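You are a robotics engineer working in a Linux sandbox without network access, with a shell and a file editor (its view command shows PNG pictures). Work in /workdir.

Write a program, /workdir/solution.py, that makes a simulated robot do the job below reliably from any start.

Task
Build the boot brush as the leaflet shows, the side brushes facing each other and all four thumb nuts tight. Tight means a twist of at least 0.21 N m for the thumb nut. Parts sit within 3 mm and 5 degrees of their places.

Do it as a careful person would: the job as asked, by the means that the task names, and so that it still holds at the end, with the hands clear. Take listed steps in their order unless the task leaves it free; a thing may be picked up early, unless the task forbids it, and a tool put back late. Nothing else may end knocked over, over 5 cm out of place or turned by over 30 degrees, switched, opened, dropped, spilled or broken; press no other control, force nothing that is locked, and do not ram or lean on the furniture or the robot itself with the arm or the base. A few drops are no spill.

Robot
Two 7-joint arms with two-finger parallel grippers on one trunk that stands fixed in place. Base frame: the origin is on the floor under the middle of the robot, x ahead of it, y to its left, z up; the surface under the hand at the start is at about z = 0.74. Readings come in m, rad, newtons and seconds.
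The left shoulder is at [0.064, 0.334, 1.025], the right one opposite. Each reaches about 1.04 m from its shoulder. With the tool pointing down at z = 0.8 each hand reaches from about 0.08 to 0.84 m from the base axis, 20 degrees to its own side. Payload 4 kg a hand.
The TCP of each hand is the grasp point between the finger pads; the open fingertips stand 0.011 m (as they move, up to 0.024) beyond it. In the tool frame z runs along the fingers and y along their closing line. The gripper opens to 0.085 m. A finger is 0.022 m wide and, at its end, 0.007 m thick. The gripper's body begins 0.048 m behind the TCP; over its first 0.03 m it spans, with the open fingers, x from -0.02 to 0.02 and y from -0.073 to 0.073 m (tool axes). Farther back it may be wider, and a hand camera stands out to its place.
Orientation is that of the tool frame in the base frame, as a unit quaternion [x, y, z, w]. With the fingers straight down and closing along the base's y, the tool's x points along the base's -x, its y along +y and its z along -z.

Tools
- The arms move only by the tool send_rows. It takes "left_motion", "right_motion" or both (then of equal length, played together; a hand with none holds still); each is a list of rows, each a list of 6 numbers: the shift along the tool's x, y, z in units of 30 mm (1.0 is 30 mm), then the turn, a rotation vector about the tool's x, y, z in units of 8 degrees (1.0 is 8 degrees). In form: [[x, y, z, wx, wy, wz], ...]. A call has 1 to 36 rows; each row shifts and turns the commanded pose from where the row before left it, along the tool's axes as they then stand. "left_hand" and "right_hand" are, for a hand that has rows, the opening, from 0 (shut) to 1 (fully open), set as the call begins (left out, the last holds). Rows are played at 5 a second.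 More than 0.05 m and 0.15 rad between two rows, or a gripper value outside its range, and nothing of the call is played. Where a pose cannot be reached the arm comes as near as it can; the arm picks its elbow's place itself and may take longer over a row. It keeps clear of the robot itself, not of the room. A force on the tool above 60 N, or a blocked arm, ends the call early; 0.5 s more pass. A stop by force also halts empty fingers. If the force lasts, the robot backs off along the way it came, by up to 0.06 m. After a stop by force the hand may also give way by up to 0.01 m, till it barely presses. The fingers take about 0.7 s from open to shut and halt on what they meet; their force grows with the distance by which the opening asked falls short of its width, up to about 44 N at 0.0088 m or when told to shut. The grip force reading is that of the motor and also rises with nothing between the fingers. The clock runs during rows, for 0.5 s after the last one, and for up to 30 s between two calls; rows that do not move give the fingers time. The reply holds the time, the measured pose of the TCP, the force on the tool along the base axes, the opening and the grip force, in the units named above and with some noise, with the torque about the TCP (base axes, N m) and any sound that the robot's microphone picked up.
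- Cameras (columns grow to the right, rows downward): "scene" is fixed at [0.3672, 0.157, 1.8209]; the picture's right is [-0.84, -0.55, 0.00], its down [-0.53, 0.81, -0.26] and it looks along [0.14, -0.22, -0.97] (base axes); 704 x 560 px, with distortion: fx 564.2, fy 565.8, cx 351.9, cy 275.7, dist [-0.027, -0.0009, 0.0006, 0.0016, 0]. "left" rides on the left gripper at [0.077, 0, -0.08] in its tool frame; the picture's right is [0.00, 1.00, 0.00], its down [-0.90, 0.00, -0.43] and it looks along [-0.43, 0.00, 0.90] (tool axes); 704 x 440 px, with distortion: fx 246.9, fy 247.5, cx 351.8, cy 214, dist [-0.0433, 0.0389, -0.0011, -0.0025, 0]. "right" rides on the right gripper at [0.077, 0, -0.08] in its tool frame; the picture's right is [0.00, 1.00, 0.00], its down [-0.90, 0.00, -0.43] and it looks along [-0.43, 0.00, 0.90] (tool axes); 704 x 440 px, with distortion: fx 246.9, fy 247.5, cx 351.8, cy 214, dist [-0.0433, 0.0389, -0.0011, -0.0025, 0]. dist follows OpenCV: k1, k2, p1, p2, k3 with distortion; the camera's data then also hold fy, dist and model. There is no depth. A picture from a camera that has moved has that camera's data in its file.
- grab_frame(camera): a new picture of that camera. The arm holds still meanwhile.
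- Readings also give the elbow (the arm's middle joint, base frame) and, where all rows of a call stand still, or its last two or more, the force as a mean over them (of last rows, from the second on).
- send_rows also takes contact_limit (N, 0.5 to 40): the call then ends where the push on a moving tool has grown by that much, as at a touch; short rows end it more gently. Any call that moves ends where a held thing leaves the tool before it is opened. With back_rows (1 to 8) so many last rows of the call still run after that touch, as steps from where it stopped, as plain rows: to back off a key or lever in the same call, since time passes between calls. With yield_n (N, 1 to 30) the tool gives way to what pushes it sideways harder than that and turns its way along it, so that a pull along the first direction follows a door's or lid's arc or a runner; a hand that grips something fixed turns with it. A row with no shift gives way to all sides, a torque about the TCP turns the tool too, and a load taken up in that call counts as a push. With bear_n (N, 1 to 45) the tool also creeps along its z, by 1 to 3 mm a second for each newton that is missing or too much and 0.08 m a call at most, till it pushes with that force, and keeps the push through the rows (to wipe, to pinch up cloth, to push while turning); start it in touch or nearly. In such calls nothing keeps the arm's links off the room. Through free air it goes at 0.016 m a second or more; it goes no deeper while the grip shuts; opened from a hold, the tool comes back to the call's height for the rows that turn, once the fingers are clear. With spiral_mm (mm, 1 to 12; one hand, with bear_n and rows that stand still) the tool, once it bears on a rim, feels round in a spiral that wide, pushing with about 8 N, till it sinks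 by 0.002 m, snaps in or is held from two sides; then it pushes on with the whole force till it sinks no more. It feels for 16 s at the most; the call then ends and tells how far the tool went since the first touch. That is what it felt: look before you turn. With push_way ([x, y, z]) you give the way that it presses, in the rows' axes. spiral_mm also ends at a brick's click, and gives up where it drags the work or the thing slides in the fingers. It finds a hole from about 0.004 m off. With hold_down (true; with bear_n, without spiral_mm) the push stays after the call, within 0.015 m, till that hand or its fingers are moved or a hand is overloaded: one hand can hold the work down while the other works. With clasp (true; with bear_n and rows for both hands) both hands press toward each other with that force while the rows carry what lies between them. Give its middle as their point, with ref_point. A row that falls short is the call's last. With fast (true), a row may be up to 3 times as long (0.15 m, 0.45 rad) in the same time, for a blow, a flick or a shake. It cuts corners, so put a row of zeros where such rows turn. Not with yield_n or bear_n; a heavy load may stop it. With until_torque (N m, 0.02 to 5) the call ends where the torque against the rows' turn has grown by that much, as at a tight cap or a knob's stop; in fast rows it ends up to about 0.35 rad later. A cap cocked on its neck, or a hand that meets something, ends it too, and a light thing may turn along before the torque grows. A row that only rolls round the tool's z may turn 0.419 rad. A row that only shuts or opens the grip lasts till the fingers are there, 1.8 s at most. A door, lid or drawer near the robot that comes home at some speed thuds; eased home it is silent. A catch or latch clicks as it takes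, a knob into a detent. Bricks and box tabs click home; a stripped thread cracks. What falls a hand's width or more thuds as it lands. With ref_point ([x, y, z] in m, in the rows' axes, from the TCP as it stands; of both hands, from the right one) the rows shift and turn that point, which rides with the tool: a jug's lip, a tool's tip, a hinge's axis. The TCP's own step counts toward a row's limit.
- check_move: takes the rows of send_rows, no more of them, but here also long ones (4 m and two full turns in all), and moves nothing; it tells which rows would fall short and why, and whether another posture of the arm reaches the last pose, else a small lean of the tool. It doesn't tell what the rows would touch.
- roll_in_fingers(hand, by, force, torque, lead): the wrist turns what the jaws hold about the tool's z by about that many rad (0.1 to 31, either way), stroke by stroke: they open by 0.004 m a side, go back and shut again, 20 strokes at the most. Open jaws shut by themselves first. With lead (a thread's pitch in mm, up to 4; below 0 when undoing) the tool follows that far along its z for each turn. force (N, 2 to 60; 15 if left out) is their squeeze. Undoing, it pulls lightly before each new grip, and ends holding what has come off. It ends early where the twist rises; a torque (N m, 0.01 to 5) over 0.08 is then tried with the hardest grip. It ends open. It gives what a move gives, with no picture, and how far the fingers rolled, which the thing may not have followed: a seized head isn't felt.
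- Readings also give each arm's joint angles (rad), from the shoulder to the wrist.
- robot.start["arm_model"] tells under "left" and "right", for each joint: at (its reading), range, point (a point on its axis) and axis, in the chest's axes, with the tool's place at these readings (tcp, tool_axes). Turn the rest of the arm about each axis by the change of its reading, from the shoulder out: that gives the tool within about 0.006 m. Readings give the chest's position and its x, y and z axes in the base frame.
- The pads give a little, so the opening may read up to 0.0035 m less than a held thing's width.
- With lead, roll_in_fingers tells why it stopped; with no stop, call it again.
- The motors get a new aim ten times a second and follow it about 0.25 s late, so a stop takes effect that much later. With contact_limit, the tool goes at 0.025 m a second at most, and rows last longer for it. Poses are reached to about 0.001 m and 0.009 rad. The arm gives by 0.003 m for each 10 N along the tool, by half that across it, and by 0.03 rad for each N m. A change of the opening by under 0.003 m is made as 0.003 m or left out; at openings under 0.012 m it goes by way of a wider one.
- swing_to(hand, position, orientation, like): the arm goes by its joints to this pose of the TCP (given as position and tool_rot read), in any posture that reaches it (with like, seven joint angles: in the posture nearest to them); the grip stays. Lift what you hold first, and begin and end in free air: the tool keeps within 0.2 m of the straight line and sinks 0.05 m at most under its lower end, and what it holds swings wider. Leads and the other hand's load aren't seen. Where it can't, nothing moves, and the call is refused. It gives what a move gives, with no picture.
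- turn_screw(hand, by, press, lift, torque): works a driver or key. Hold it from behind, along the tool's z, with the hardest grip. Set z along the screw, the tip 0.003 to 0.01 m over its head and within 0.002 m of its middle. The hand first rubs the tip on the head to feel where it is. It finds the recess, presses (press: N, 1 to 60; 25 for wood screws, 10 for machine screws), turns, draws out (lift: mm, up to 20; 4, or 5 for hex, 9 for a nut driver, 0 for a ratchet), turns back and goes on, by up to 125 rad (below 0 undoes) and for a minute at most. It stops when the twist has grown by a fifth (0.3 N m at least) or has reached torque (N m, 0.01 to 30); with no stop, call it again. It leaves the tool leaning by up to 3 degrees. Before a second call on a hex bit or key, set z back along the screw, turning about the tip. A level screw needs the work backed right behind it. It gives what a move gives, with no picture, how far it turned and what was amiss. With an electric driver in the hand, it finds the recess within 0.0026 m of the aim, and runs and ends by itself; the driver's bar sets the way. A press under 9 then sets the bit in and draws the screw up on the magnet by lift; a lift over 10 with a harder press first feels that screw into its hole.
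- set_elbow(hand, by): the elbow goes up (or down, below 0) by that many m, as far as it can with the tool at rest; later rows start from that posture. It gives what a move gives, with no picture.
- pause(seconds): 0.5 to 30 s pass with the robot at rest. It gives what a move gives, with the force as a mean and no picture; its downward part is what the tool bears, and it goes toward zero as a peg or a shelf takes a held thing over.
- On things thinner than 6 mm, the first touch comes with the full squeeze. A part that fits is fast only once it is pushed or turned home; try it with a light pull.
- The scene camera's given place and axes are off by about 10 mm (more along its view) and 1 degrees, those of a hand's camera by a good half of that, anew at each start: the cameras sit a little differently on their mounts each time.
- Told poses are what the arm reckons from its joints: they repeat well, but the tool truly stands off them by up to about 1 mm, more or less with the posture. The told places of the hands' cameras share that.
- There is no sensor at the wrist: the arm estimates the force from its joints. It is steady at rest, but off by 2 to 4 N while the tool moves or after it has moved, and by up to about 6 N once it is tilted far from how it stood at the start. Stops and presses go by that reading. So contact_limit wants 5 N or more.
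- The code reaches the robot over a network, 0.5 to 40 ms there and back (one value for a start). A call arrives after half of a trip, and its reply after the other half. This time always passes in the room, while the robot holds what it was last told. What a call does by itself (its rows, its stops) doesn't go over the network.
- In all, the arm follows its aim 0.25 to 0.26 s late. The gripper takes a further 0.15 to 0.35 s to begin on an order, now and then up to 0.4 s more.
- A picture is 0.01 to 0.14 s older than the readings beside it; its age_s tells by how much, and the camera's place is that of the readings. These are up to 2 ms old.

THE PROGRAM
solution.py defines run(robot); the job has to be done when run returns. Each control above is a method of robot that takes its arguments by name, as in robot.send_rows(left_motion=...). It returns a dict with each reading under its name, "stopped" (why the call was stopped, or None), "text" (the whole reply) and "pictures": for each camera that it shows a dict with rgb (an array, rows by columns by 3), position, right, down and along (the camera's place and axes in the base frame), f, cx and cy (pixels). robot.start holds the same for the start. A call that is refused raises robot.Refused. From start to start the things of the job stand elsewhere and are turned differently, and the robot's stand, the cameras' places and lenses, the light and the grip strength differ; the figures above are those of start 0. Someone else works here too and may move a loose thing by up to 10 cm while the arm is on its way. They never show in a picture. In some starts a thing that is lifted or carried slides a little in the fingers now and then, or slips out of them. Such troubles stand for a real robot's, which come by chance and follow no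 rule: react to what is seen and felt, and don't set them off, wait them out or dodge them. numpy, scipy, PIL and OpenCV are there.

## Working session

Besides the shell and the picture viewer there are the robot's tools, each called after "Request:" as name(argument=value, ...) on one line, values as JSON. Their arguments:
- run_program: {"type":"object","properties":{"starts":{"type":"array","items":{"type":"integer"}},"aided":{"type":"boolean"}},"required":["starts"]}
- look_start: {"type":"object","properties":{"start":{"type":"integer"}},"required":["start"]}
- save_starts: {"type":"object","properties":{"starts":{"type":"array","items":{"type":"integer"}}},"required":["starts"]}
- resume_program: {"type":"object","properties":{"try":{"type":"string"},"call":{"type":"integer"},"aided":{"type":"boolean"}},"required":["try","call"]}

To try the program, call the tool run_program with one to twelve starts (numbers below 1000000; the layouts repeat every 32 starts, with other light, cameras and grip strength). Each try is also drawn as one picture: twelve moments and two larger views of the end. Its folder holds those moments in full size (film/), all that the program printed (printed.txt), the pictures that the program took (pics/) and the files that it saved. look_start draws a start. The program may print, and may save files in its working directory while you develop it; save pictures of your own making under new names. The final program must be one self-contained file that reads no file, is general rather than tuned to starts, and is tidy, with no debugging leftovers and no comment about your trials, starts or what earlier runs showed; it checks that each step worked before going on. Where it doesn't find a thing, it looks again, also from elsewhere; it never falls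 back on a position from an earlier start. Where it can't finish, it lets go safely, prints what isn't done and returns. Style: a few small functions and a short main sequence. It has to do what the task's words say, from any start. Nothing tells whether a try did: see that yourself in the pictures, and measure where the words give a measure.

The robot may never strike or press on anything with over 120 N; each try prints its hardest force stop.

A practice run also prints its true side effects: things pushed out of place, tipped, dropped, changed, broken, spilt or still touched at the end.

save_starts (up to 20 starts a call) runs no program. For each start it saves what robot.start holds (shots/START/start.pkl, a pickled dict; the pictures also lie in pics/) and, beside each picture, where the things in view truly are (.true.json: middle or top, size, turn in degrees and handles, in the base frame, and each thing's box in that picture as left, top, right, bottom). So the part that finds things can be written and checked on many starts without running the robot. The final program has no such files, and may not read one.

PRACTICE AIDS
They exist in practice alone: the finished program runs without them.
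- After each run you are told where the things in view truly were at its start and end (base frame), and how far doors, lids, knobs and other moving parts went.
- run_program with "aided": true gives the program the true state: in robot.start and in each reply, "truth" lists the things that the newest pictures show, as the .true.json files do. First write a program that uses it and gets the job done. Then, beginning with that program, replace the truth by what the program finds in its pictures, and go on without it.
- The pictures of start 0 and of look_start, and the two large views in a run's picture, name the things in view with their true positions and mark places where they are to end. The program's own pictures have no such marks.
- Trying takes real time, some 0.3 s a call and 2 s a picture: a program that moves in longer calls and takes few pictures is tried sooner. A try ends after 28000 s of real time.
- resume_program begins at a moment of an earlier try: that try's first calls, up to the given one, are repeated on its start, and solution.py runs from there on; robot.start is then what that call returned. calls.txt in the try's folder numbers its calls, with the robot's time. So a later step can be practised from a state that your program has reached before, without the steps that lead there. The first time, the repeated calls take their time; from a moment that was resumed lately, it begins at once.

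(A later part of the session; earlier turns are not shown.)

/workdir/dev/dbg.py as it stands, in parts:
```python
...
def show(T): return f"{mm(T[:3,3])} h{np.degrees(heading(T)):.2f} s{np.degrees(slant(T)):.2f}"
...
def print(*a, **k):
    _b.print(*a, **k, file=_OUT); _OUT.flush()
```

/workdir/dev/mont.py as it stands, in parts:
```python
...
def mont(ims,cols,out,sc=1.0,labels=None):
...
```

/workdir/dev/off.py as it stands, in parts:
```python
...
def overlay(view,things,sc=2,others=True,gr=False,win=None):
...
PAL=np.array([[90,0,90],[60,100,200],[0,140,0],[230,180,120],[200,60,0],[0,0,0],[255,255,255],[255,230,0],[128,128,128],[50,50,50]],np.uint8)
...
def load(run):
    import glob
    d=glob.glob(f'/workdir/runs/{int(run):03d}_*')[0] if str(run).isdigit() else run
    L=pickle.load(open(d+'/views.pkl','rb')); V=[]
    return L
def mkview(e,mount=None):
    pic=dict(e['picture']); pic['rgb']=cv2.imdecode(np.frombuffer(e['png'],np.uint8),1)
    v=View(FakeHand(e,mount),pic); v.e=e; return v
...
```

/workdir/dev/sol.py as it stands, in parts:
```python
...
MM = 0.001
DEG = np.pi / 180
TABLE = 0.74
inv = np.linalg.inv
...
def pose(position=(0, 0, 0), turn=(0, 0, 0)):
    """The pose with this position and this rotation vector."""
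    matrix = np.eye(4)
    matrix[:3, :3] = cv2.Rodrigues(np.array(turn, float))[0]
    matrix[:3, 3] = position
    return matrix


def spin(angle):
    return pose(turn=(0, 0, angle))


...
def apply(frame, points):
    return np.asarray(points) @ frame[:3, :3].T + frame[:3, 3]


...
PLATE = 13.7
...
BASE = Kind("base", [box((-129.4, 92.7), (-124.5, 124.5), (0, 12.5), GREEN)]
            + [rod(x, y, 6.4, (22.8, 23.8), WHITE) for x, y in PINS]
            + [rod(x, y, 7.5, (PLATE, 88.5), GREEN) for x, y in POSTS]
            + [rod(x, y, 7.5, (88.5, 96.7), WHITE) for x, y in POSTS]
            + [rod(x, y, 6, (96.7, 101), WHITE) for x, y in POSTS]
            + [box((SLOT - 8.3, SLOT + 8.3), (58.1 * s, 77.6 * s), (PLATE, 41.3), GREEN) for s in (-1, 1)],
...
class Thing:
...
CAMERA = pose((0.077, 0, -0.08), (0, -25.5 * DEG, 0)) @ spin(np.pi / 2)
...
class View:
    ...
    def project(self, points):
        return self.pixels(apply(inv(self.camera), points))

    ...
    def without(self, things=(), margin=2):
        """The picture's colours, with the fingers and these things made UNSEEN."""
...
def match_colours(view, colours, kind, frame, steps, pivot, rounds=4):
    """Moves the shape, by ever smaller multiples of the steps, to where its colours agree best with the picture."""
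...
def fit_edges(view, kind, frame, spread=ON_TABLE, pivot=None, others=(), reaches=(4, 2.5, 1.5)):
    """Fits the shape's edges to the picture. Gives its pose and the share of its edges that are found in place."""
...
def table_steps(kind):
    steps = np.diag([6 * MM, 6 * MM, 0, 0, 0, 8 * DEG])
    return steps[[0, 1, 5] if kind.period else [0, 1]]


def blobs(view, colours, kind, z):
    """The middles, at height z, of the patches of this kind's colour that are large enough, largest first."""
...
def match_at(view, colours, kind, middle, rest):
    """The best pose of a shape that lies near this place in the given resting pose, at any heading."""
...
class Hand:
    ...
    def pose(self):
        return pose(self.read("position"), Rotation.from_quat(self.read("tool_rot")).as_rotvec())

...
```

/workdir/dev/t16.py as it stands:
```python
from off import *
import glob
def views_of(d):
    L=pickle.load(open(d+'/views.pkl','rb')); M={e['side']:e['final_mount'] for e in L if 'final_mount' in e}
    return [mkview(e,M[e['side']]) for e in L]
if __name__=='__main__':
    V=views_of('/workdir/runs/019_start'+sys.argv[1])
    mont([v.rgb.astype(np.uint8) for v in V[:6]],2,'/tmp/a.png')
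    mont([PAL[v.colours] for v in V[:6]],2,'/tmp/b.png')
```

Request:
run_program(starts=[101,102,104,107,109,112,120,121,123,97,99,103], aided=true)

```text
start 101: the program ran to its end; ended at 83 s after 36 calls; force stops 0; side effects: none; picture: runs/020_start101/film.png
truly, at the start (base frame, m): boot brush base middle [0.548, 0.033, 0.79], turned -83.0 degrees; sole brush middle [0.413, 0.359, 0.759], turned 112.0 degrees; sole brush middle [0.529, 0.39, 0.759], turned -92.0 degrees; sole brush middle [0.71, 0.237, 0.759], turned -163.0 degrees; mud bar middle [0.615, 0.411, 0.771], turned -62.0 degrees; side brush middle [0.524, 0.232, 0.76], turned -86.0 degrees; side brush middle [0.559, -0.159, 0.76], turned -94.0 degrees; post spacer middle [0.753, -0.397, 0.757], turned -142.0 degrees; post spacer middle [0.418, -0.166, 0.757], turned 140.0 degrees; post spacer middle [0.36, -0.048, 0.757], turned 180.0 degrees; post spacer middle [0.459, -0.247, 0.757], turned 112.0 degrees; thumb nut middle [0.742, -0.026, 0.748], turned -21.0 degrees; thumb nut middle [0.484, -0.425, 0.748], turned -10.0 degrees; thumb nut middle [0.571, -0.296, 0.748], turned 123.0 degrees; thumb nut middle [0.836, -0.252, 0.748], turned -171.0 degrees
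truly, at the end (base frame, m): boot brush base middle [0.548, 0.033, 0.79], turned -83.0 degrees; sole brush middle [0.413, 0.359, 0.759], turned 112.0 degrees; sole brush middle [0.529, 0.39, 0.759], turned -92.0 degrees; sole brush middle [0.71, 0.237, 0.759], turned -163.0 degrees; mud bar middle [0.615, 0.411, 0.771], turned -62.0 degrees; side brush middle [0.524, 0.232, 0.76], turned -86.0 degrees; side brush middle [0.559, -0.159, 0.76], turned -94.0 degrees; post spacer middle [0.753, -0.397, 0.757], turned -142.0 degrees; post spacer middle [0.418, -0.166, 0.757], turned 140.0 degrees; post spacer middle [0.36, -0.048, 0.757], turned 180.0 degrees; post spacer middle [0.459, -0.247, 0.757], turned 112.0 degrees; thumb nut middle [0.742, -0.026, 0.748], turned -21.0 degrees; thumb nut middle [0.484, -0.425, 0.748], turned -10.0 degrees; thumb nut middle [0.571, -0.296, 0.748], turned 123.0 degrees; thumb nut middle [0.836, -0.252, 0.748], turned -171.0 degrees; bar block middle [0.615, 0.411, 0.753], turned 28.0 degrees

start 102: the program ran to its end; ended at 88 s after 36 calls; force stops 0; side effects: none; picture: runs/020_start102/film.png
truly, at the start (base frame, m): boot brush base middle [0.581, -0.162, 0.79], turned -106.0 degrees; sole brush middle [0.509, 0.125, 0.759], turned 170.0 degrees; sole brush middle [0.499, 0.253, 0.759], turned -138.0 degrees; sole brush middle [0.84, 0.191, 0.759], turned 66.0 degrees; mud bar middle [0.634, 0.225, 0.771], turned -108.0 degrees; side brush middle [0.685, 0.041, 0.76], turned -91.0 degrees; side brush middle [0.513, -0.368, 0.76], turned 83.0 degrees; post spacer middle [0.524, -0.485, 0.757], turned -80.0 degrees; post spacer middle [0.384, -0.438, 0.757], turned -154.0 degrees; post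 spacer middle [0.394, -0.371, 0.757], turned -160.0 degrees; post spacer middle [0.385, -0.321, 0.757], turned -134.0 degrees; thumb nut middle [0.743, -0.519, 0.748], turned -10.0 degrees; thumb nut middle [0.694, -0.385, 0.748], turned -70.0 degrees; thumb nut middle [0.437, -0.451, 0.748], turned 164.0 degrees; thumb nut middle [0.72, -0.601, 0.748], turned -169.0 degrees; bar block middle [0.634, 0.225, 0.753], turned -18.0 degrees
truly, at the end (base frame, m): boot brush base middle [0.581, -0.162, 0.79], turned -106.0 degrees; sole brush middle [0.509, 0.125, 0.759], turned 170.0 degrees; sole brush middle [0.499, 0.253, 0.759], turned -138.0 degrees; sole brush middle [0.84, 0.191, 0.759], turned 66.0 degrees; mud bar middle [0.634, 0.225, 0.771], turned -108.0 degrees; side brush middle [0.685, 0.041, 0.76], turned -91.0 degrees; side brush middle [0.513, -0.368, 0.76], turned 83.0 degrees; post spacer middle [0.524, -0.485, 0.757], turned -80.0 degrees; post spacer middle [0.384, -0.438, 0.757], turned -154.0 degrees; post spacer middle [0.394, -0.371, 0.757], turned -160.0 degrees; post spacer middle [0.385, -0.321, 0.757], turned -134.0 degrees; thumb nut middle [0.743, -0.519, 0.748], turned -10.0 degrees; thumb nut middle [0.694, -0.385, 0.748], turned -70.0 degrees; thumb nut middle [0.437, -0.451, 0.748], turned 164.0 degrees; thumb nut middle [0.72, -0.601, 0.748], turned -169.0 degrees; bar block middle [0.634, 0.225, 0.753], turned -18.0 degrees

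start 104: the program ran to its end; ended at 85 s after 36 calls; force stops 0; side effects: none; picture: runs/020_start104/film.png
truly, at the start (base frame, m): boot brush base middle [0.676, 0.003, 0.79], turned 96.0 degrees; sole brush middle [0.623, 0.45, 0.759], turned 56.0 degrees; sole brush middle [0.57, 0.264, 0.759], turned -68.0 degrees; sole brush middle [0.766, 0.336, 0.759], turned 31.0 degrees; mud bar middle [0.873, 0.227, 0.771], turned -71.0 degrees; side brush middle [0.721, 0.207, 0.76], turned -90.0 degrees; side brush middle [0.726, -0.211, 0.76], turned 78.0 degrees; post spacer middle [0.755, -0.338, 0.757], turned 23.0 degrees; post spacer middle [0.605, -0.452, 0.757], turned -148.0 degrees; post spacer middle [0.628, -0.296, 0.757], turned 30.0 degrees; post spacer middle [0.737, -0.289, 0.757], turned 154.0 degrees; thumb nut middle [0.683, -0.366, 0.748], turned -28.0 degrees; thumb nut middle [0.599, -0.198, 0.748], turned 37.0 degrees; thumb nut middle [0.889, -0.018, 0.748], turned -11.0 degrees; thumb nut middle [1.007, -0.305, 0.748], turned -57.0 degrees
truly, at the end (base frame, m): boot brush base middle [0.676, 0.003, 0.79], turned 96.0 degrees; sole brush middle [0.623, 0.45, 0.759], turned 56.0 degrees; sole brush middle [0.57, 0.264, 0.759], turned -68.0 degrees; sole brush middle [0.766, 0.336, 0.759], turned 31.0 degrees; mud bar middle [0.873, 0.227, 0.771], turned -71.0 degrees; side brush middle [0.721, 0.207, 0.76], turned -90.0 degrees; side brush middle [0.726, -0.211, 0.76], turned 78.0 degrees; post spacer middle [0.755, -0.338, 0.757], turned 23.0 degrees; post spacer middle [0.605, -0.452, 0.757], turned -148.0 degrees; post spacer middle [0.628, -0.296, 0.757], turned 30.0 degrees; post spacer middle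 [0.737, -0.289, 0.757], turned 154.0 degrees; thumb nut middle [0.683, -0.366, 0.748], turned -28.0 degrees; thumb nut middle [0.599, -0.198, 0.748], turned 37.0 degrees; thumb nut middle [0.889, -0.018, 0.748], turned -11.0 degrees; thumb nut middle [1.007, -0.305, 0.748], turned -57.0 degrees

start 107: the program ran to its end; ended at 86 s after 36 calls; force stops 0; side effects: none; picture: runs/020_start107/film.png
truly, at the start (base frame, m): boot brush base middle [0.598, 0.05, 0.79], turned -90.0 degrees; sole brush middle [0.616, 0.33, 0.759], turned 74.0 degrees; sole brush middle [0.817, 0.354, 0.759], turned -97.0 degrees; sole brush middle [0.535, 0.496, 0.759], turned -154.0 degrees; mud bar middle [0.728, 0.384, 0.771], turned -85.0 degrees; side brush middle [0.605, 0.222, 0.76], turned -92.0 degrees; side brush middle [0.513, -0.134, 0.76], turned -96.0 degrees; post spacer middle [0.671, -0.295, 0.757], turned -41.0 degrees; post spacer middle [0.757, -0.342, 0.757], turned 109.0 degrees; post spacer middle [0.467, -0.313, 0.757], turned 163.0 degrees; post spacer middle [0.506, -0.23, 0.757], turned -171.0 degrees; thumb nut middle [0.66, -0.2, 0.748], turned 134.0 degrees; thumb nut middle [0.52, -0.352, 0.748], turned -66.0 degrees; thumb nut middle [0.725, -0.129, 0.748], turned -108.0 degrees; thumb nut middle [0.731, -0.229, 0.748], turned 120.0 degrees
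truly, at the end (base frame, m): boot brush base middle [0.598, 0.05, 0.79], turned -90.0 degrees; sole brush middle [0.616, 0.33, 0.759], turned 74.0 degrees; sole brush middle [0.817, 0.354, 0.759], turned -97.0 degrees; sole brush middle [0.535, 0.496, 0.759], turned -154.0 degrees; mud bar middle [0.728, 0.384, 0.771], turned -85.0 degrees; side brush middle [0.605, 0.222, 0.76], turned -92.0 degrees; side brush middle [0.513, -0.134, 0.76], turned -96.0 degrees; post spacer middle [0.671, -0.295, 0.757], turned -41.0 degrees; post spacer middle [0.757, -0.342, 0.757], turned 109.0 degrees; post spacer middle [0.467, -0.313, 0.757], turned 163.0 degrees; post spacer middle [0.506, -0.23, 0.757], turned -171.0 degrees; thumb nut middle [0.66, -0.2, 0.748], turned 134.0 degrees; thumb nut middle [0.52, -0.352, 0.748], turned -66.0 degrees; thumb nut middle [0.725, -0.129, 0.748], turned -108.0 degrees; thumb nut middle [0.731, -0.229, 0.748], turned 120.0 degrees; bar block middle [0.728, 0.384, 0.753], turned 5.0 degrees

start 109: the program ran to its end; ended at 86 s after 36 calls; force stops 0; side effects: none; picture: runs/020_start109/film.png
truly, at the start (base frame, m): boot brush base middle [0.638, 0.024, 0.79], turned 103.0 degrees; sole brush middle [0.515, 0.294, 0.759], turned -92.0 degrees; sole brush middle [0.582, 0.278, 0.759], turned -84.0 degrees; sole brush middle [0.55, 0.412, 0.759], turned 18.0 degrees; mud bar middle [0.691, 0.282, 0.771], turned -60.0 degrees; side brush middle [0.429, 0.343, 0.76], turned -4.0 degrees; side brush middle [0.607, -0.265, 0.76], turned -149.0 degrees; post spacer middle [0.724, -0.447, 0.757], turned 19.0 degrees; post spacer middle [0.654, -0.383, 0.757], turned 167.0 degrees; post spacer middle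 [0.757, -0.198, 0.757], turned 20.0 degrees; post spacer middle [0.8, -0.365, 0.757], turned 18.0 degrees; thumb nut middle [0.463, -0.456, 0.748], turned 80.0 degrees; thumb nut middle [0.415, -0.253, 0.748], turned -24.0 degrees; thumb nut middle [0.458, 0.038, 0.748], turned -38.0 degrees; thumb nut middle [0.813, -0.237, 0.748], turned -107.0 degrees; bar block middle [0.691, 0.282, 0.753], turned 30.0 degrees
truly, at the end (base frame, m): boot brush base middle [0.638, 0.024, 0.79], turned 103.0 degrees; sole brush middle [0.515, 0.294, 0.759], turned -92.0 degrees; sole brush middle [0.582, 0.278, 0.759], turned -84.0 degrees; sole brush middle [0.55, 0.412, 0.759], turned 18.0 degrees; mud bar middle [0.691, 0.282, 0.771], turned -60.0 degrees; side brush middle [0.429, 0.343, 0.76], turned -4.0 degrees; side brush middle [0.607, -0.265, 0.76], turned -149.0 degrees; post spacer middle [0.724, -0.447, 0.757], turned 19.0 degrees; post spacer middle [0.654, -0.383, 0.757], turned 167.0 degrees; post spacer middle [0.757, -0.198, 0.757], turned 20.0 degrees; post spacer middle [0.8, -0.365, 0.757], turned 18.0 degrees; thumb nut middle [0.463, -0.456, 0.748], turned 80.0 degrees; thumb nut middle [0.415, -0.253, 0.748], turned -24.0 degrees; thumb nut middle [0.458, 0.038, 0.748], turned -38.0 degrees; thumb nut middle [0.813, -0.237, 0.748], turned -107.0 degrees; bar block middle [0.691, 0.282, 0.753], turned 30.0 degrees

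start 112: the program ran to its end; ended at 88 s after 36 calls; force stops 0; side effects: none; picture: runs/020_start112/film.png
truly, at the start (base frame, m): boot brush base middle [0.559, 0.021, 0.79], turned 1.0 degrees; sole brush middle [0.492, 0.355, 0.759], turned -147.0 degrees; sole brush middle [0.775, 0.113, 0.759], turned 103.0 degrees; sole brush middle [0.697, 0.349, 0.759], turned -54.0 degrees; mud bar middle [0.663, 0.222, 0.771], turned -52.0 degrees; side brush middle [0.504, 0.22, 0.76], turned -79.0 degrees; side brush middle [0.578, -0.182, 0.76], turned -101.0 degrees; post spacer middle [0.729, -0.033, 0.757], turned -174.0 degrees; post spacer middle [0.647, -0.278, 0.757], turned -94.0 degrees; post spacer middle [0.518, -0.353, 0.757], turned 144.0 degrees; post spacer middle [0.72, -0.205, 0.757], turned -3.0 degrees; thumb nut middle [0.796, -0.347, 0.748], turned 84.0 degrees; thumb nut middle [0.813, -0.084, 0.748], turned 79.0 degrees; thumb nut middle [0.612, -0.36, 0.748], turned 174.0 degrees; thumb nut middle [0.686, -0.336, 0.748], turned 3.0 degrees; bar block middle [0.663, 0.222, 0.753], turned 38.0 degrees
truly, at the end (base frame, m): boot brush base middle [0.559, 0.021, 0.79], turned 1.0 degrees; sole brush middle [0.492, 0.355, 0.759], turned -147.0 degrees; sole brush middle [0.775, 0.113, 0.759], turned 103.0 degrees; sole brush middle [0.697, 0.349, 0.759], turned -54.0 degrees; mud bar middle [0.663, 0.222, 0.771], turned -52.0 degrees; side brush middle [0.504, 0.22, 0.76], turned -79.0 degrees; side brush middle [0.578, -0.182, 0.76], turned -101.0 degrees; post spacer middle [0.729, -0.033, 0.757], turned -174.0 degrees; post spacer middle [0.647, -0.278, 0.757], turned -94.0 degrees; post spacer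 middle [0.518, -0.353, 0.757], turned 144.0 degrees; post spacer middle [0.72, -0.205, 0.757], turned -3.0 degrees; thumb nut middle [0.796, -0.347, 0.748], turned 84.0 degrees; thumb nut middle [0.813, -0.084, 0.748], turned 79.0 degrees; thumb nut middle [0.612, -0.36, 0.748], turned 174.0 degrees; thumb nut middle [0.686, -0.336, 0.748], turned 3.0 degrees

start 120: the program ran to its end; ended at 86 s after 36 calls; force stops 0; side effects: none; picture: runs/020_start120/film.png
truly, at the start (base frame, m): boot brush base middle [0.711, -0.191, 0.79], turned -90.0 degrees; sole brush middle [0.533, -0.011, 0.759], turned -65.0 degrees; sole brush middle [0.747, 0.104, 0.759], turned -174.0 degrees; sole brush middle [0.593, 0.23, 0.759], turned -63.0 degrees; mud bar middle [0.814, 0.239, 0.771], turned -101.0 degrees; side brush middle [0.694, -0.019, 0.76], turned -89.0 degrees; side brush middle [0.802, -0.429, 0.76], turned 110.0 degrees; post spacer middle [0.503, -0.22, 0.757], turned -11.0 degrees; post spacer middle [0.504, -0.387, 0.757], turned 43.0 degrees; post spacer middle [0.617, -0.384, 0.757], turned -168.0 degrees; post spacer middle [0.662, -0.372, 0.757], turned -164.0 degrees; thumb nut middle [0.52, -0.521, 0.748], turned 88.0 degrees; thumb nut middle [0.672, -0.453, 0.748], turned 88.0 degrees; thumb nut middle [0.871, -0.293, 0.748], turned -75.0 degrees; thumb nut middle [0.49, -0.465, 0.748], turned -115.0 degrees
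truly, at the end (base frame, m): boot brush base middle [0.711, -0.191, 0.79], turned -90.0 degrees; sole brush middle [0.533, -0.011, 0.759], turned -65.0 degrees; sole brush middle [0.747, 0.104, 0.759], turned -174.0 degrees; sole brush middle [0.593, 0.23, 0.759], turned -63.0 degrees; mud bar middle [0.814, 0.239, 0.771], turned -101.0 degrees; side brush middle [0.694, -0.019, 0.76], turned -89.0 degrees; side brush middle [0.802, -0.429, 0.76], turned 110.0 degrees; post spacer middle [0.503, -0.22, 0.757], turned -11.0 degrees; post spacer middle [0.504, -0.387, 0.757], turned 43.0 degrees; post spacer middle [0.617, -0.384, 0.757], turned -168.0 degrees; post spacer middle [0.662, -0.372, 0.757], turned -164.0 degrees; thumb nut middle [0.52, -0.521, 0.748], turned 88.0 degrees; thumb nut middle [0.672, -0.453, 0.748], turned 88.0 degrees; thumb nut middle [0.871, -0.293, 0.748], turned -75.0 degrees; thumb nut middle [0.49, -0.465, 0.748], turned -115.0 degrees

start 121: the program ran to its end; ended at 86 s after 36 calls; force stops 0; side effects: none; picture: runs/020_start121/film.png
truly, at the start (base frame, m): boot brush base middle [0.548, 0.05, 0.79], turned -90.0 degrees; sole brush middle [0.457, 0.42, 0.759], turned 1.0 degrees; sole brush middle [0.809, 0.326, 0.759], turned 118.0 degrees; sole brush middle [0.731, 0.097, 0.759], turned -73.0 degrees; mud bar middle [0.635, 0.353, 0.771], turned -74.0 degrees; side brush middle [0.509, 0.248, 0.76], turned -89.0 degrees; side brush middle [0.564, -0.198, 0.76], turned 12.0 degrees; post spacer middle [0.441, -0.3, 0.757], turned -45.0 degrees; post spacer middle [0.408, -0.394, 0.757], turned -172.0 degrees; post spacer middle [0.744, -0.075, 0.757], turned -30.0 degrees; post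 spacer middle [0.379, -0.176, 0.757], turned -73.0 degrees; thumb nut middle [0.666, -0.277, 0.748], turned 73.0 degrees; thumb nut middle [0.597, -0.351, 0.748], turned 55.0 degrees; thumb nut middle [0.39, 0.033, 0.748], turned -134.0 degrees; thumb nut middle [0.812, -0.284, 0.748], turned -138.0 degrees; bar block middle [0.635, 0.353, 0.753], turned 16.0 degrees
truly, at the end (base frame, m): boot brush base middle [0.548, 0.05, 0.79], turned -90.0 degrees; sole brush middle [0.457, 0.42, 0.759], turned 1.0 degrees; sole brush middle [0.809, 0.326, 0.759], turned 118.0 degrees; sole brush middle [0.731, 0.097, 0.759], turned -73.0 degrees; mud bar middle [0.635, 0.353, 0.771], turned -74.0 degrees; side brush middle [0.509, 0.248, 0.76], turned -89.0 degrees; side brush middle [0.564, -0.198, 0.76], turned 12.0 degrees; post spacer middle [0.441, -0.3, 0.757], turned -45.0 degrees; post spacer middle [0.408, -0.394, 0.757], turned -172.0 degrees; post spacer middle [0.744, -0.075, 0.757], turned -30.0 degrees; post spacer middle [0.379, -0.176, 0.757], turned -73.0 degrees; thumb nut middle [0.666, -0.277, 0.748], turned 73.0 degrees; thumb nut middle [0.597, -0.351, 0.748], turned 55.0 degrees; thumb nut middle [0.39, 0.033, 0.748], turned -134.0 degrees; thumb nut middle [0.812, -0.284, 0.748], turned -138.0 degrees; bar block middle [0.635, 0.353, 0.753], turned 16.0 degrees

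start 123: the program ran to its end; ended at 87 s after 36 calls; force stops 0; side effects: none; picture: runs/020_start123/film.png
truly, at the start (base frame, m): boot brush base middle [0.596, 0.049, 0.79], turned -91.0 degrees; sole brush middle [0.443, 0.222, 0.759], turned -96.0 degrees; sole brush middle [0.474, 0.4, 0.759], turned -60.0 degrees; sole brush middle [0.824, 0.075, 0.759], turned -138.0 degrees; mud bar middle [0.793, 0.328, 0.771], turned -120.0 degrees; side brush middle [0.632, 0.379, 0.76], turned 53.0 degrees; side brush middle [0.669, -0.272, 0.76], turned -174.0 degrees; post spacer middle [0.87, -0.269, 0.757], turned -81.0 degrees; post spacer middle [0.445, -0.337, 0.757], turned 165.0 degrees; post spacer middle [0.465, -0.383, 0.757], turned 85.0 degrees; post spacer middle [0.494, -0.191, 0.757], turned -127.0 degrees; thumb nut middle [0.455, -0.257, 0.748], turned -180.0 degrees; thumb nut middle [0.546, -0.167, 0.748], turned 23.0 degrees; thumb nut middle [0.518, -0.388, 0.748], turned 51.0 degrees; thumb nut middle [0.596, -0.356, 0.748], turned -39.0 degrees
truly, at the end (base frame, m): boot brush base middle [0.596, 0.049, 0.79], turned -91.0 degrees; sole brush middle [0.443, 0.222, 0.759], turned -96.0 degrees; sole brush middle [0.474, 0.4, 0.759], turned -60.0 degrees; sole brush middle [0.824, 0.075, 0.759], turned -138.0 degrees; mud bar middle [0.793, 0.328, 0.771], turned -120.0 degrees; side brush middle [0.632, 0.379, 0.76], turned 53.0 degrees; side brush middle [0.669, -0.272, 0.76], turned -174.0 degrees; post spacer middle [0.87, -0.269, 0.757], turned -81.0 degrees; post spacer middle [0.445, -0.337, 0.757], turned 165.0 degrees; post spacer middle [0.465, -0.383, 0.757], turned 85.0 degrees; post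 spacer middle [0.494, -0.191, 0.757], turned -127.0 degrees; thumb nut middle [0.455, -0.257, 0.748], turned -180.0 degrees; thumb nut middle [0.546, -0.167, 0.748], turned 23.0 degrees; thumb nut middle [0.518, -0.388, 0.748], turned 51.0 degrees; thumb nut middle [0.596, -0.356, 0.748], turned -39.0 degrees

start 97: the program ran to its end; ended at 88 s after 36 calls; force stops 0; side effects: none; picture: runs/020_start97/film.png
truly, at the start (base frame, m): boot brush base middle [0.579, 0.044, 0.79], turned -170.0 degrees; sole brush middle [0.549, 0.392, 0.759], turned -133.0 degrees; sole brush middle [0.46, 0.334, 0.759], turned 86.0 degrees; sole brush middle [0.675, 0.372, 0.759], turned -84.0 degrees; mud bar middle [0.822, 0.322, 0.771], turned -102.0 degrees; side brush middle [0.618, 0.254, 0.76], turned -99.0 degrees; side brush middle [0.603, -0.192, 0.76], turned 176.0 degrees; post spacer middle [0.776, -0.233, 0.757], turned -127.0 degrees; post spacer middle [0.772, -0.122, 0.757], turned 114.0 degrees; post spacer middle [0.769, 0.059, 0.757], turned -134.0 degrees; post spacer middle [0.538, -0.339, 0.757], turned 162.0 degrees; thumb nut middle [0.764, -0.287, 0.748], turned -141.0 degrees; thumb nut middle [0.47, -0.367, 0.748], turned 120.0 degrees; thumb nut middle [0.685, -0.207, 0.748], turned 100.0 degrees; thumb nut middle [0.633, -0.355, 0.748], turned -60.0 degrees
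truly, at the end (base frame, m): boot brush base middle [0.579, 0.044, 0.79], turned -170.0 degrees; sole brush middle [0.549, 0.392, 0.759], turned -133.0 degrees; sole brush middle [0.46, 0.334, 0.759], turned 86.0 degrees; sole brush middle [0.675, 0.372, 0.759], turned -84.0 degrees; mud bar middle [0.822, 0.322, 0.771], turned -102.0 degrees; side brush middle [0.618, 0.254, 0.76], turned -99.0 degrees; side brush middle [0.603, -0.192, 0.76], turned 176.0 degrees; post spacer middle [0.776, -0.233, 0.757], turned -127.0 degrees; post spacer middle [0.772, -0.122, 0.757], turned 114.0 degrees; post spacer middle [0.769, 0.059, 0.757], turned -134.0 degrees; post spacer middle [0.538, -0.339, 0.757], turned 162.0 degrees; thumb nut middle [0.764, -0.287, 0.748], turned -141.0 degrees; thumb nut middle [0.47, -0.367, 0.748], turned 120.0 degrees; thumb nut middle [0.685, -0.207, 0.748], turned 100.0 degrees; thumb nut middle [0.633, -0.355, 0.748], turned -60.0 degrees

start 99: the program ran to its end; ended at 87 s after 36 calls; force stops 0; side effects: none; picture: runs/020_start99/film.png
truly, at the start (base frame, m): boot brush base middle [0.599, -0.05, 0.79], turned -90.0 degrees; sole brush middle [0.48, 0.319, 0.759], turned 139.0 degrees; sole brush middle [0.472, 0.184, 0.759], turned -68.0 degrees; sole brush middle [0.704, 0.263, 0.759], turned 92.0 degrees; mud bar middle [0.815, 0.185, 0.771], turned -60.0 degrees; side brush middle [0.667, 0.144, 0.76], turned 78.0 degrees; side brush middle [0.612, -0.312, 0.76], turned -170.0 degrees; post spacer middle [0.795, -0.086, 0.757], turned -132.0 degrees; post spacer middle [0.441, -0.327, 0.757], turned -39.0 degrees; post spacer middle [0.498, -0.472, 0.757], turned -73.0 degrees; post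 spacer middle [0.513, -0.415, 0.757], turned -168.0 degrees; thumb nut middle [0.47, -0.25, 0.748], turned 38.0 degrees; thumb nut middle [0.778, -0.358, 0.748], turned -123.0 degrees; thumb nut middle [0.571, -0.525, 0.748], turned -34.0 degrees; thumb nut middle [0.735, -0.232, 0.748], turned 94.0 degrees
truly, at the end (base frame, m): boot brush base middle [0.599, -0.05, 0.79], turned -90.0 degrees; sole brush middle [0.48, 0.319, 0.759], turned 139.0 degrees; sole brush middle [0.472, 0.184, 0.759], turned -68.0 degrees; sole brush middle [0.704, 0.263, 0.759], turned 92.0 degrees; mud bar middle [0.815, 0.185, 0.771], turned -60.0 degrees; side brush middle [0.667, 0.144, 0.76], turned 78.0 degrees; side brush middle [0.612, -0.312, 0.76], turned -170.0 degrees; post spacer middle [0.795, -0.086, 0.757], turned -132.0 degrees; post spacer middle [0.441, -0.327, 0.757], turned -39.0 degrees; post spacer middle [0.498, -0.472, 0.757], turned -73.0 degrees; post spacer middle [0.513, -0.415, 0.757], turned -168.0 degrees; thumb nut middle [0.47, -0.25, 0.748], turned 38.0 degrees; thumb nut middle [0.778, -0.358, 0.748], turned -123.0 degrees; thumb nut middle [0.571, -0.525, 0.748], turned -34.0 degrees; thumb nut middle [0.735, -0.232, 0.748], turned 94.0 degrees

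start 103: the program ran to its end; ended at 86 s after 36 calls; force stops 0; side effects: none; picture: runs/020_start103/film.png
truly, at the start (base frame, m): boot brush base middle [0.551, -0.101, 0.79], turned -91.0 degrees; sole brush middle [0.408, 0.182, 0.759], turned -70.0 degrees; sole brush middle [0.429, 0.341, 0.759], turned 10.0 degrees; sole brush middle [0.543, 0.197, 0.759], turned -68.0 degrees; mud bar middle [0.683, 0.255, 0.771], turned -111.0 degrees; side brush middle [0.579, 0.083, 0.76], turned 83.0 degrees; side brush middle [0.557, -0.338, 0.76], turned -95.0 degrees; post spacer middle [0.448, -0.265, 0.757], turned -43.0 degrees; post spacer middle [0.582, -0.423, 0.757], turned 61.0 degrees; post spacer middle [0.719, -0.425, 0.757], turned -29.0 degrees; post spacer middle [0.411, -0.505, 0.757], turned -143.0 degrees; thumb nut middle [0.716, -0.26, 0.748], turned 57.0 degrees; thumb nut middle [0.41, -0.401, 0.748], turned 112.0 degrees; thumb nut middle [0.508, -0.458, 0.748], turned -58.0 degrees; thumb nut middle [0.534, -0.588, 0.748], turned -135.0 degrees; boot brush leaflet middle [0.881, 0.001, 0.873], turned -80.0 degrees
truly, at the end (base frame, m): boot brush base middle [0.551, -0.101, 0.79], turned -91.0 degrees; sole brush middle [0.408, 0.182, 0.759], turned -70.0 degrees; sole brush middle [0.429, 0.341, 0.759], turned 10.0 degrees; sole brush middle [0.543, 0.197, 0.759], turned -68.0 degrees; mud bar middle [0.683, 0.255, 0.771], turned -111.0 degrees; side brush middle [0.579, 0.083, 0.76], turned 83.0 degrees; side brush middle [0.557, -0.338, 0.76], turned -95.0 degrees; post spacer middle [0.448, -0.265, 0.757], turned -43.0 degrees; post spacer middle [0.582, -0.423, 0.757], turned 61.0 degrees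; post spacer middle [0.719, -0.425, 0.757], turned -29.0 degrees; post spacer middle [0.411, -0.505, 0.757], turned -143.0 degrees; thumb nut middle [0.716, -0.26, 0.748], turned 57.0 degrees; thumb nut middle [0.41, -0.401, 0.748], turned 112.0 degrees; thumb nut middle [0.508, -0.458, 0.748], turned -58.0 degrees; thumb nut middle [0.534, -0.588, 0.748], turned -135.0 degrees
```

```bash
cd /workdir; grep -h "^mount\|^time" runs/020*/log.txt | cut -c1-150
```

```text
mount left [0, 1, 2, 3, 4] [ 0.06 -0.47 -1.12] [ 0.43  0.02 -0.16] [565.75  35.54 740.  ] h6.94 s0.00 0.3018628796661783
mount right [0, 1, 2, 3, 4] [ 2.8 -5.6 -1. ] [-0.47 -0.34  0.66] [567.61  35.08 740.  ] h5.85 s0.00 0.28999171692418524
time 83.2 111.50381517410278
mount left [0, 1, 2, 3, 4] [ 2.72 -1.85 -0.53] [-1.35 -0.18 -0.05] [ 599.69 -166.84  740.  ] h-16.02 s0.00 0.27766777523172137
mount right [0, 3, 4] [  5.47   0.48 -11.86] [-0.25 -0.28 -0.48] [ 599.   -167.25  740.  ] h-15.77 s0.00 0.5207407759246213
time 87.7 103.21903800964355
mount left [0, 1, 2, 3, 4] [ 0.66 -1.87 -4.48] [-0.72 -0.02 -0.33] [ 570.15 -100.88  740.  ] h-0.36 s0.00 0.26374215004827983
mount right [0, 1, 2, 3, 4] [ 1.27  5.08 -6.5 ] [0.08 0.24 0.26] [ 570.02 -101.51  740.  ] h-0.64 s0.00 0.2784567709825141
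time 85.9 108.45237421989441
mount left [0, 1, 2, 3, 4] [ 0.1  -0.17  2.9 ] [ 0.57  0.44 -0.33] [657.9    2.05 740.  ] h-173.75 s0.00 0.2631103009017596
mount right [0, 1, 2, 3, 4] [-0.73  4.7   6.9 ] [-0.26  0.25 -0.06] [657.3    0.99 740.  ] h-173.88 s0.00 0.27237350042049757
time 84.6 104.87735199928284
mount left [0, 1, 2, 3, 4] [ 1.06 -7.43  2.06] [ 0.07  0.32 -0.1 ] [616.77  49.97 740.  ] h0.11 s0.00 0.2615024590932822
mount right [0, 1, 2, 3, 4] [ 3.97 -9.05 -0.25] [-0.57  0.16 -0.73] [617.25  50.83 740.  ] h0.24 s0.00 0.30379709285374334
time 86.0 107.75310373306274
mount left [0, 1, 2, 3, 4] [ 5.07 -0.23 -2.04] [-0.12  0.27  0.31] [620.94  21.44 740.  ] h-167.23 s0.00 0.27130047210142577
mount right [0, 1, 2, 3, 4] [ 6.35  1.06 -1.89] [-0.57  0.04  0.2 ] [620.59  20.56 740.  ] h-167.34 s0.00 0.2643142485730683
time 86.5 98.7776312828064
mount left [0, 1, 2, 3, 4] [3.72 4.55 0.05] [ 0.44 -0.1  -0.42] [558.84  39.15 740.  ] h91.41 s0.00 0.272494300397121
mount right [0, 1, 2, 3, 4] [-6.04 -1.73 -3.33] [-0.27 -0.13  0.34] [558.92  39.02 740.  ] h91.37 s0.00 0.27547026224979976
time 88.0 123.39809823036194
mount left [0, 1, 2, 3, 4] [-0.46  2.27 -3.59] [-0.14 -0.08  0.06] [ 729.84 -191.05  740.  ] h-0.11 s0.00 0.31105442001953515
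mount right [0, 4] [ 4.84  1.22 -8.53] [-0.19 -0.02 -0.13] [ 728.95 -191.58  740.  ] h0.05 s0.00 0.4719671038265342
time 85.8 110.71634554862976
mount left [0, 1, 2, 3, 4] [-4.59 -1.04 -3.34] [-0.01  0.2   0.16] [567.25  50.97 740.  ] h-0.01 s0.00 0.2769112947120838
mount right [0, 1, 2, 3, 4] [ -3.14  -1.14 -10.12] [0.73 0.15 0.1 ] [566.56  50.32 740.  ] h0.13 s0.00 0.26679884220340666
time 85.9 110.64804792404175
mount left [0, 1, 2, 3, 4] [0.68 1.63 4.87] [ 0.18 -0.49 -0.15] [614.59  48.52 740.  ] h-1.02 s0.00 0.2913419699346897
mount right [0, 1, 2, 3, 4] [ 4.34 -1.39 -8.63] [ 0.3   0.51 -1.1 ] [614.5   48.48 740.  ] h-0.84 s0.00 0.30097603744398504
time 86.9 120.20750379562378
mount left [1] [-0.3   2.95 -6.23] [-0.08  0.85  0.41] [577.7   29.27 740.  ] h-80.07 s0.00 0.430478660120633
mount right [0, 1, 2, 3, 4] [10.41  0.8  -5.66] [ 0.18  0.84 -0.09] [583.11  26.53 740.  ] h-79.99 s0.00 0.29685140406266636
time 87.8 121.99005389213562
mount left [0, 1, 2, 3, 4] [-0.94 -0.1  -7.13] [-0.33  0.39  0.36] [617.16 -50.   740.  ] h0.04 s0.00 0.25965697146519506
mount right [0, 1, 2, 3, 4] [ 2.07  0.1  -5.66] [ 0.31 -0.03  0.81] [617.47 -50.42 740.  ] h-0.12 s0.00 0.2706606383839143
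time 86.8 105.59412956237793
```

```bash
cd /workdir/dev; cat > t18.py <<'EOF'
from t16 import *
ims=[]
for s,ks in ((102,(12,13)),(120,(12,13)),(97,(6,8))):
    V=views_of(f'/workdir/runs/020_start{s}')
    for k in ks:
        v=V[k]; ims+=[v.rgb.astype(np.uint8),PAL[v.colours]]
mont(ims,4,'/tmp/a.png',sc=.6)
EOF
python3 t18.py
```

```text
(no output)
```

View /tmp/a.png

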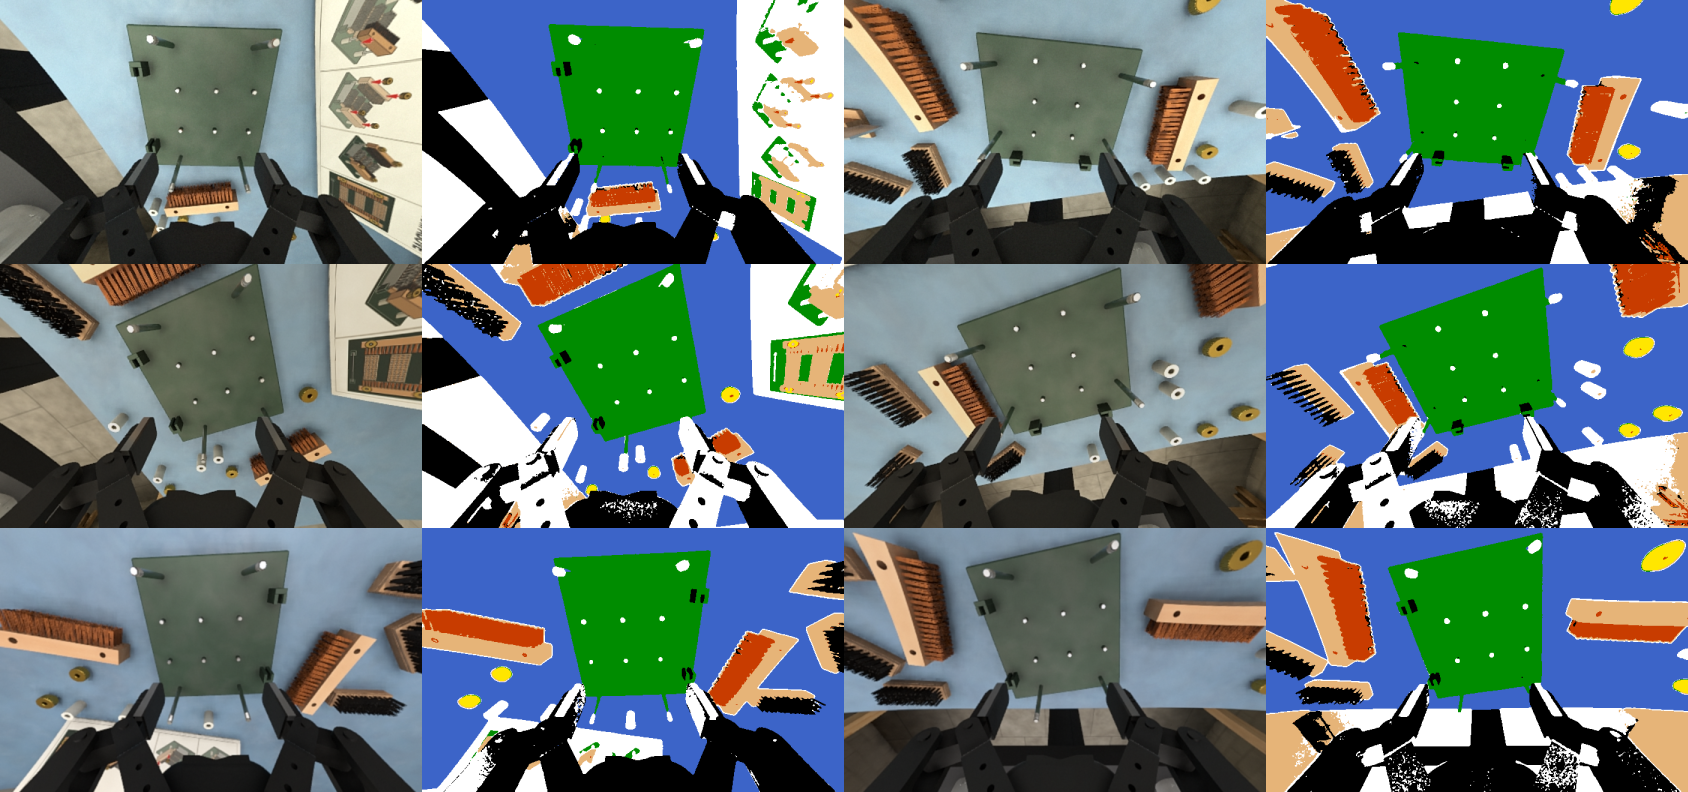

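```bash
cd /workdir/dev; cat > t19.py <<'EOF'
from t16 import *
def fb(view):
    colours = view.without(margin=12)
    loose = np.array([10 * MM, 10 * MM, 6 * MM, 0.7 * DEG, 0.7 * DEG, 5 * DEG])
    for middle in blobs(view, colours, BASE, TABLE + PLATE * MM)[:1]:
        rough = match_at(view, colours, BASE, middle, pose((0, 0, TABLE)))
        pivot = pose(apply(rough, BASE.middle))
        fits = []
        for angle in np.arange(4) * np.pi / 2:
            frame = pivot @ spin(angle) @ inv(pivot) @ rough
            frame = match_colours(view, colours, BASE, frame, table_steps(BASE), pivot)[0]
            fits.append(fit_edges(view, BASE, frame, loose, reaches=(6, 4, 2.5, 1.5)))
        fits.sort(key=lambda fit: -fit[1])
        print([round(float(f[1]),2) for f in fits],show(fits[0][0]))
        return fits[0][0]
ims=[]
for s,ks in ((102,range(11,16)),(120,range(11,16)),(97,range(6,11))):
    L=pickle.load(open(f'/workdir/runs/020_start{s}/views.pkl','rb'))
    for k in ks:
        v=mkview(L[k],CAMERA); f=fb(v)
        if k in (12,6): ims.append(overlay(v,[Thing(BASE,f)],3,win=(v.project(apply(f,BASE.middle)[None])[0],450)))
mont(ims,3,'/tmp/a.png',sc=.7)
EOF
python3 t19.py
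```

```text
[0.52, 0.28, 0.28, 0.18] [ 602.11 -170.6   734.73] h-16.21 s1.72
[0.43, 0.26, 0.25, 0.23] [ 593.99 -170.55  738.77] h-16.36 s0.51
[0.49, 0.29, 0.23, 0.21] [ 595.6  -165.19  736.8 ] h-16.25 s1.78
[0.52, 0.25, 0.17, 0.17] [ 602.4  -163.19  733.36] h-16.11 s1.55
[0.6, 0.35, 0.34, 0.2] [ 603.55 -165.77  729.87] h-16.01 s0.95
[0.52, 0.23, 0.23, 0.23] [ 729.08 -197.87  737.17] h-0.00 s0.99
[0.39, 0.19, 0.17, 0.17] [ 721.53 -192.66  739.6 ] h-0.27 s0.85
[0.47, 0.23, 0.19, 0.17] [ 728.42 -184.59  737.96] h0.11 s1.46
[0.46, 0.2, 0.2, 0.18] [ 735.66 -190.2   736.77] h-0.01 s1.03
[0.74, 0.27, 0.26, 0.13] [ 734.   -191.55  731.72] h-0.02 s0.47
[0.47, 0.17, 0.16, 0.16] [586.71  26.85 735.24] h-79.96 s1.17
[0.53, 0.22, 0.2, 0.18] [582.08  29.46 734.89] h-80.03 s1.20
[0.42, 0.21, 0.16, 0.13] [577.84  25.79 736.06] h-79.91 s1.26
[0.43, 0.22, 0.21, 0.18] [581.7   20.9  738.84] h-79.90 s1.56
[0.41, 0.32, 0.29, 0.29] [587.23  25.39 737.26] h-79.97 s1.40
```

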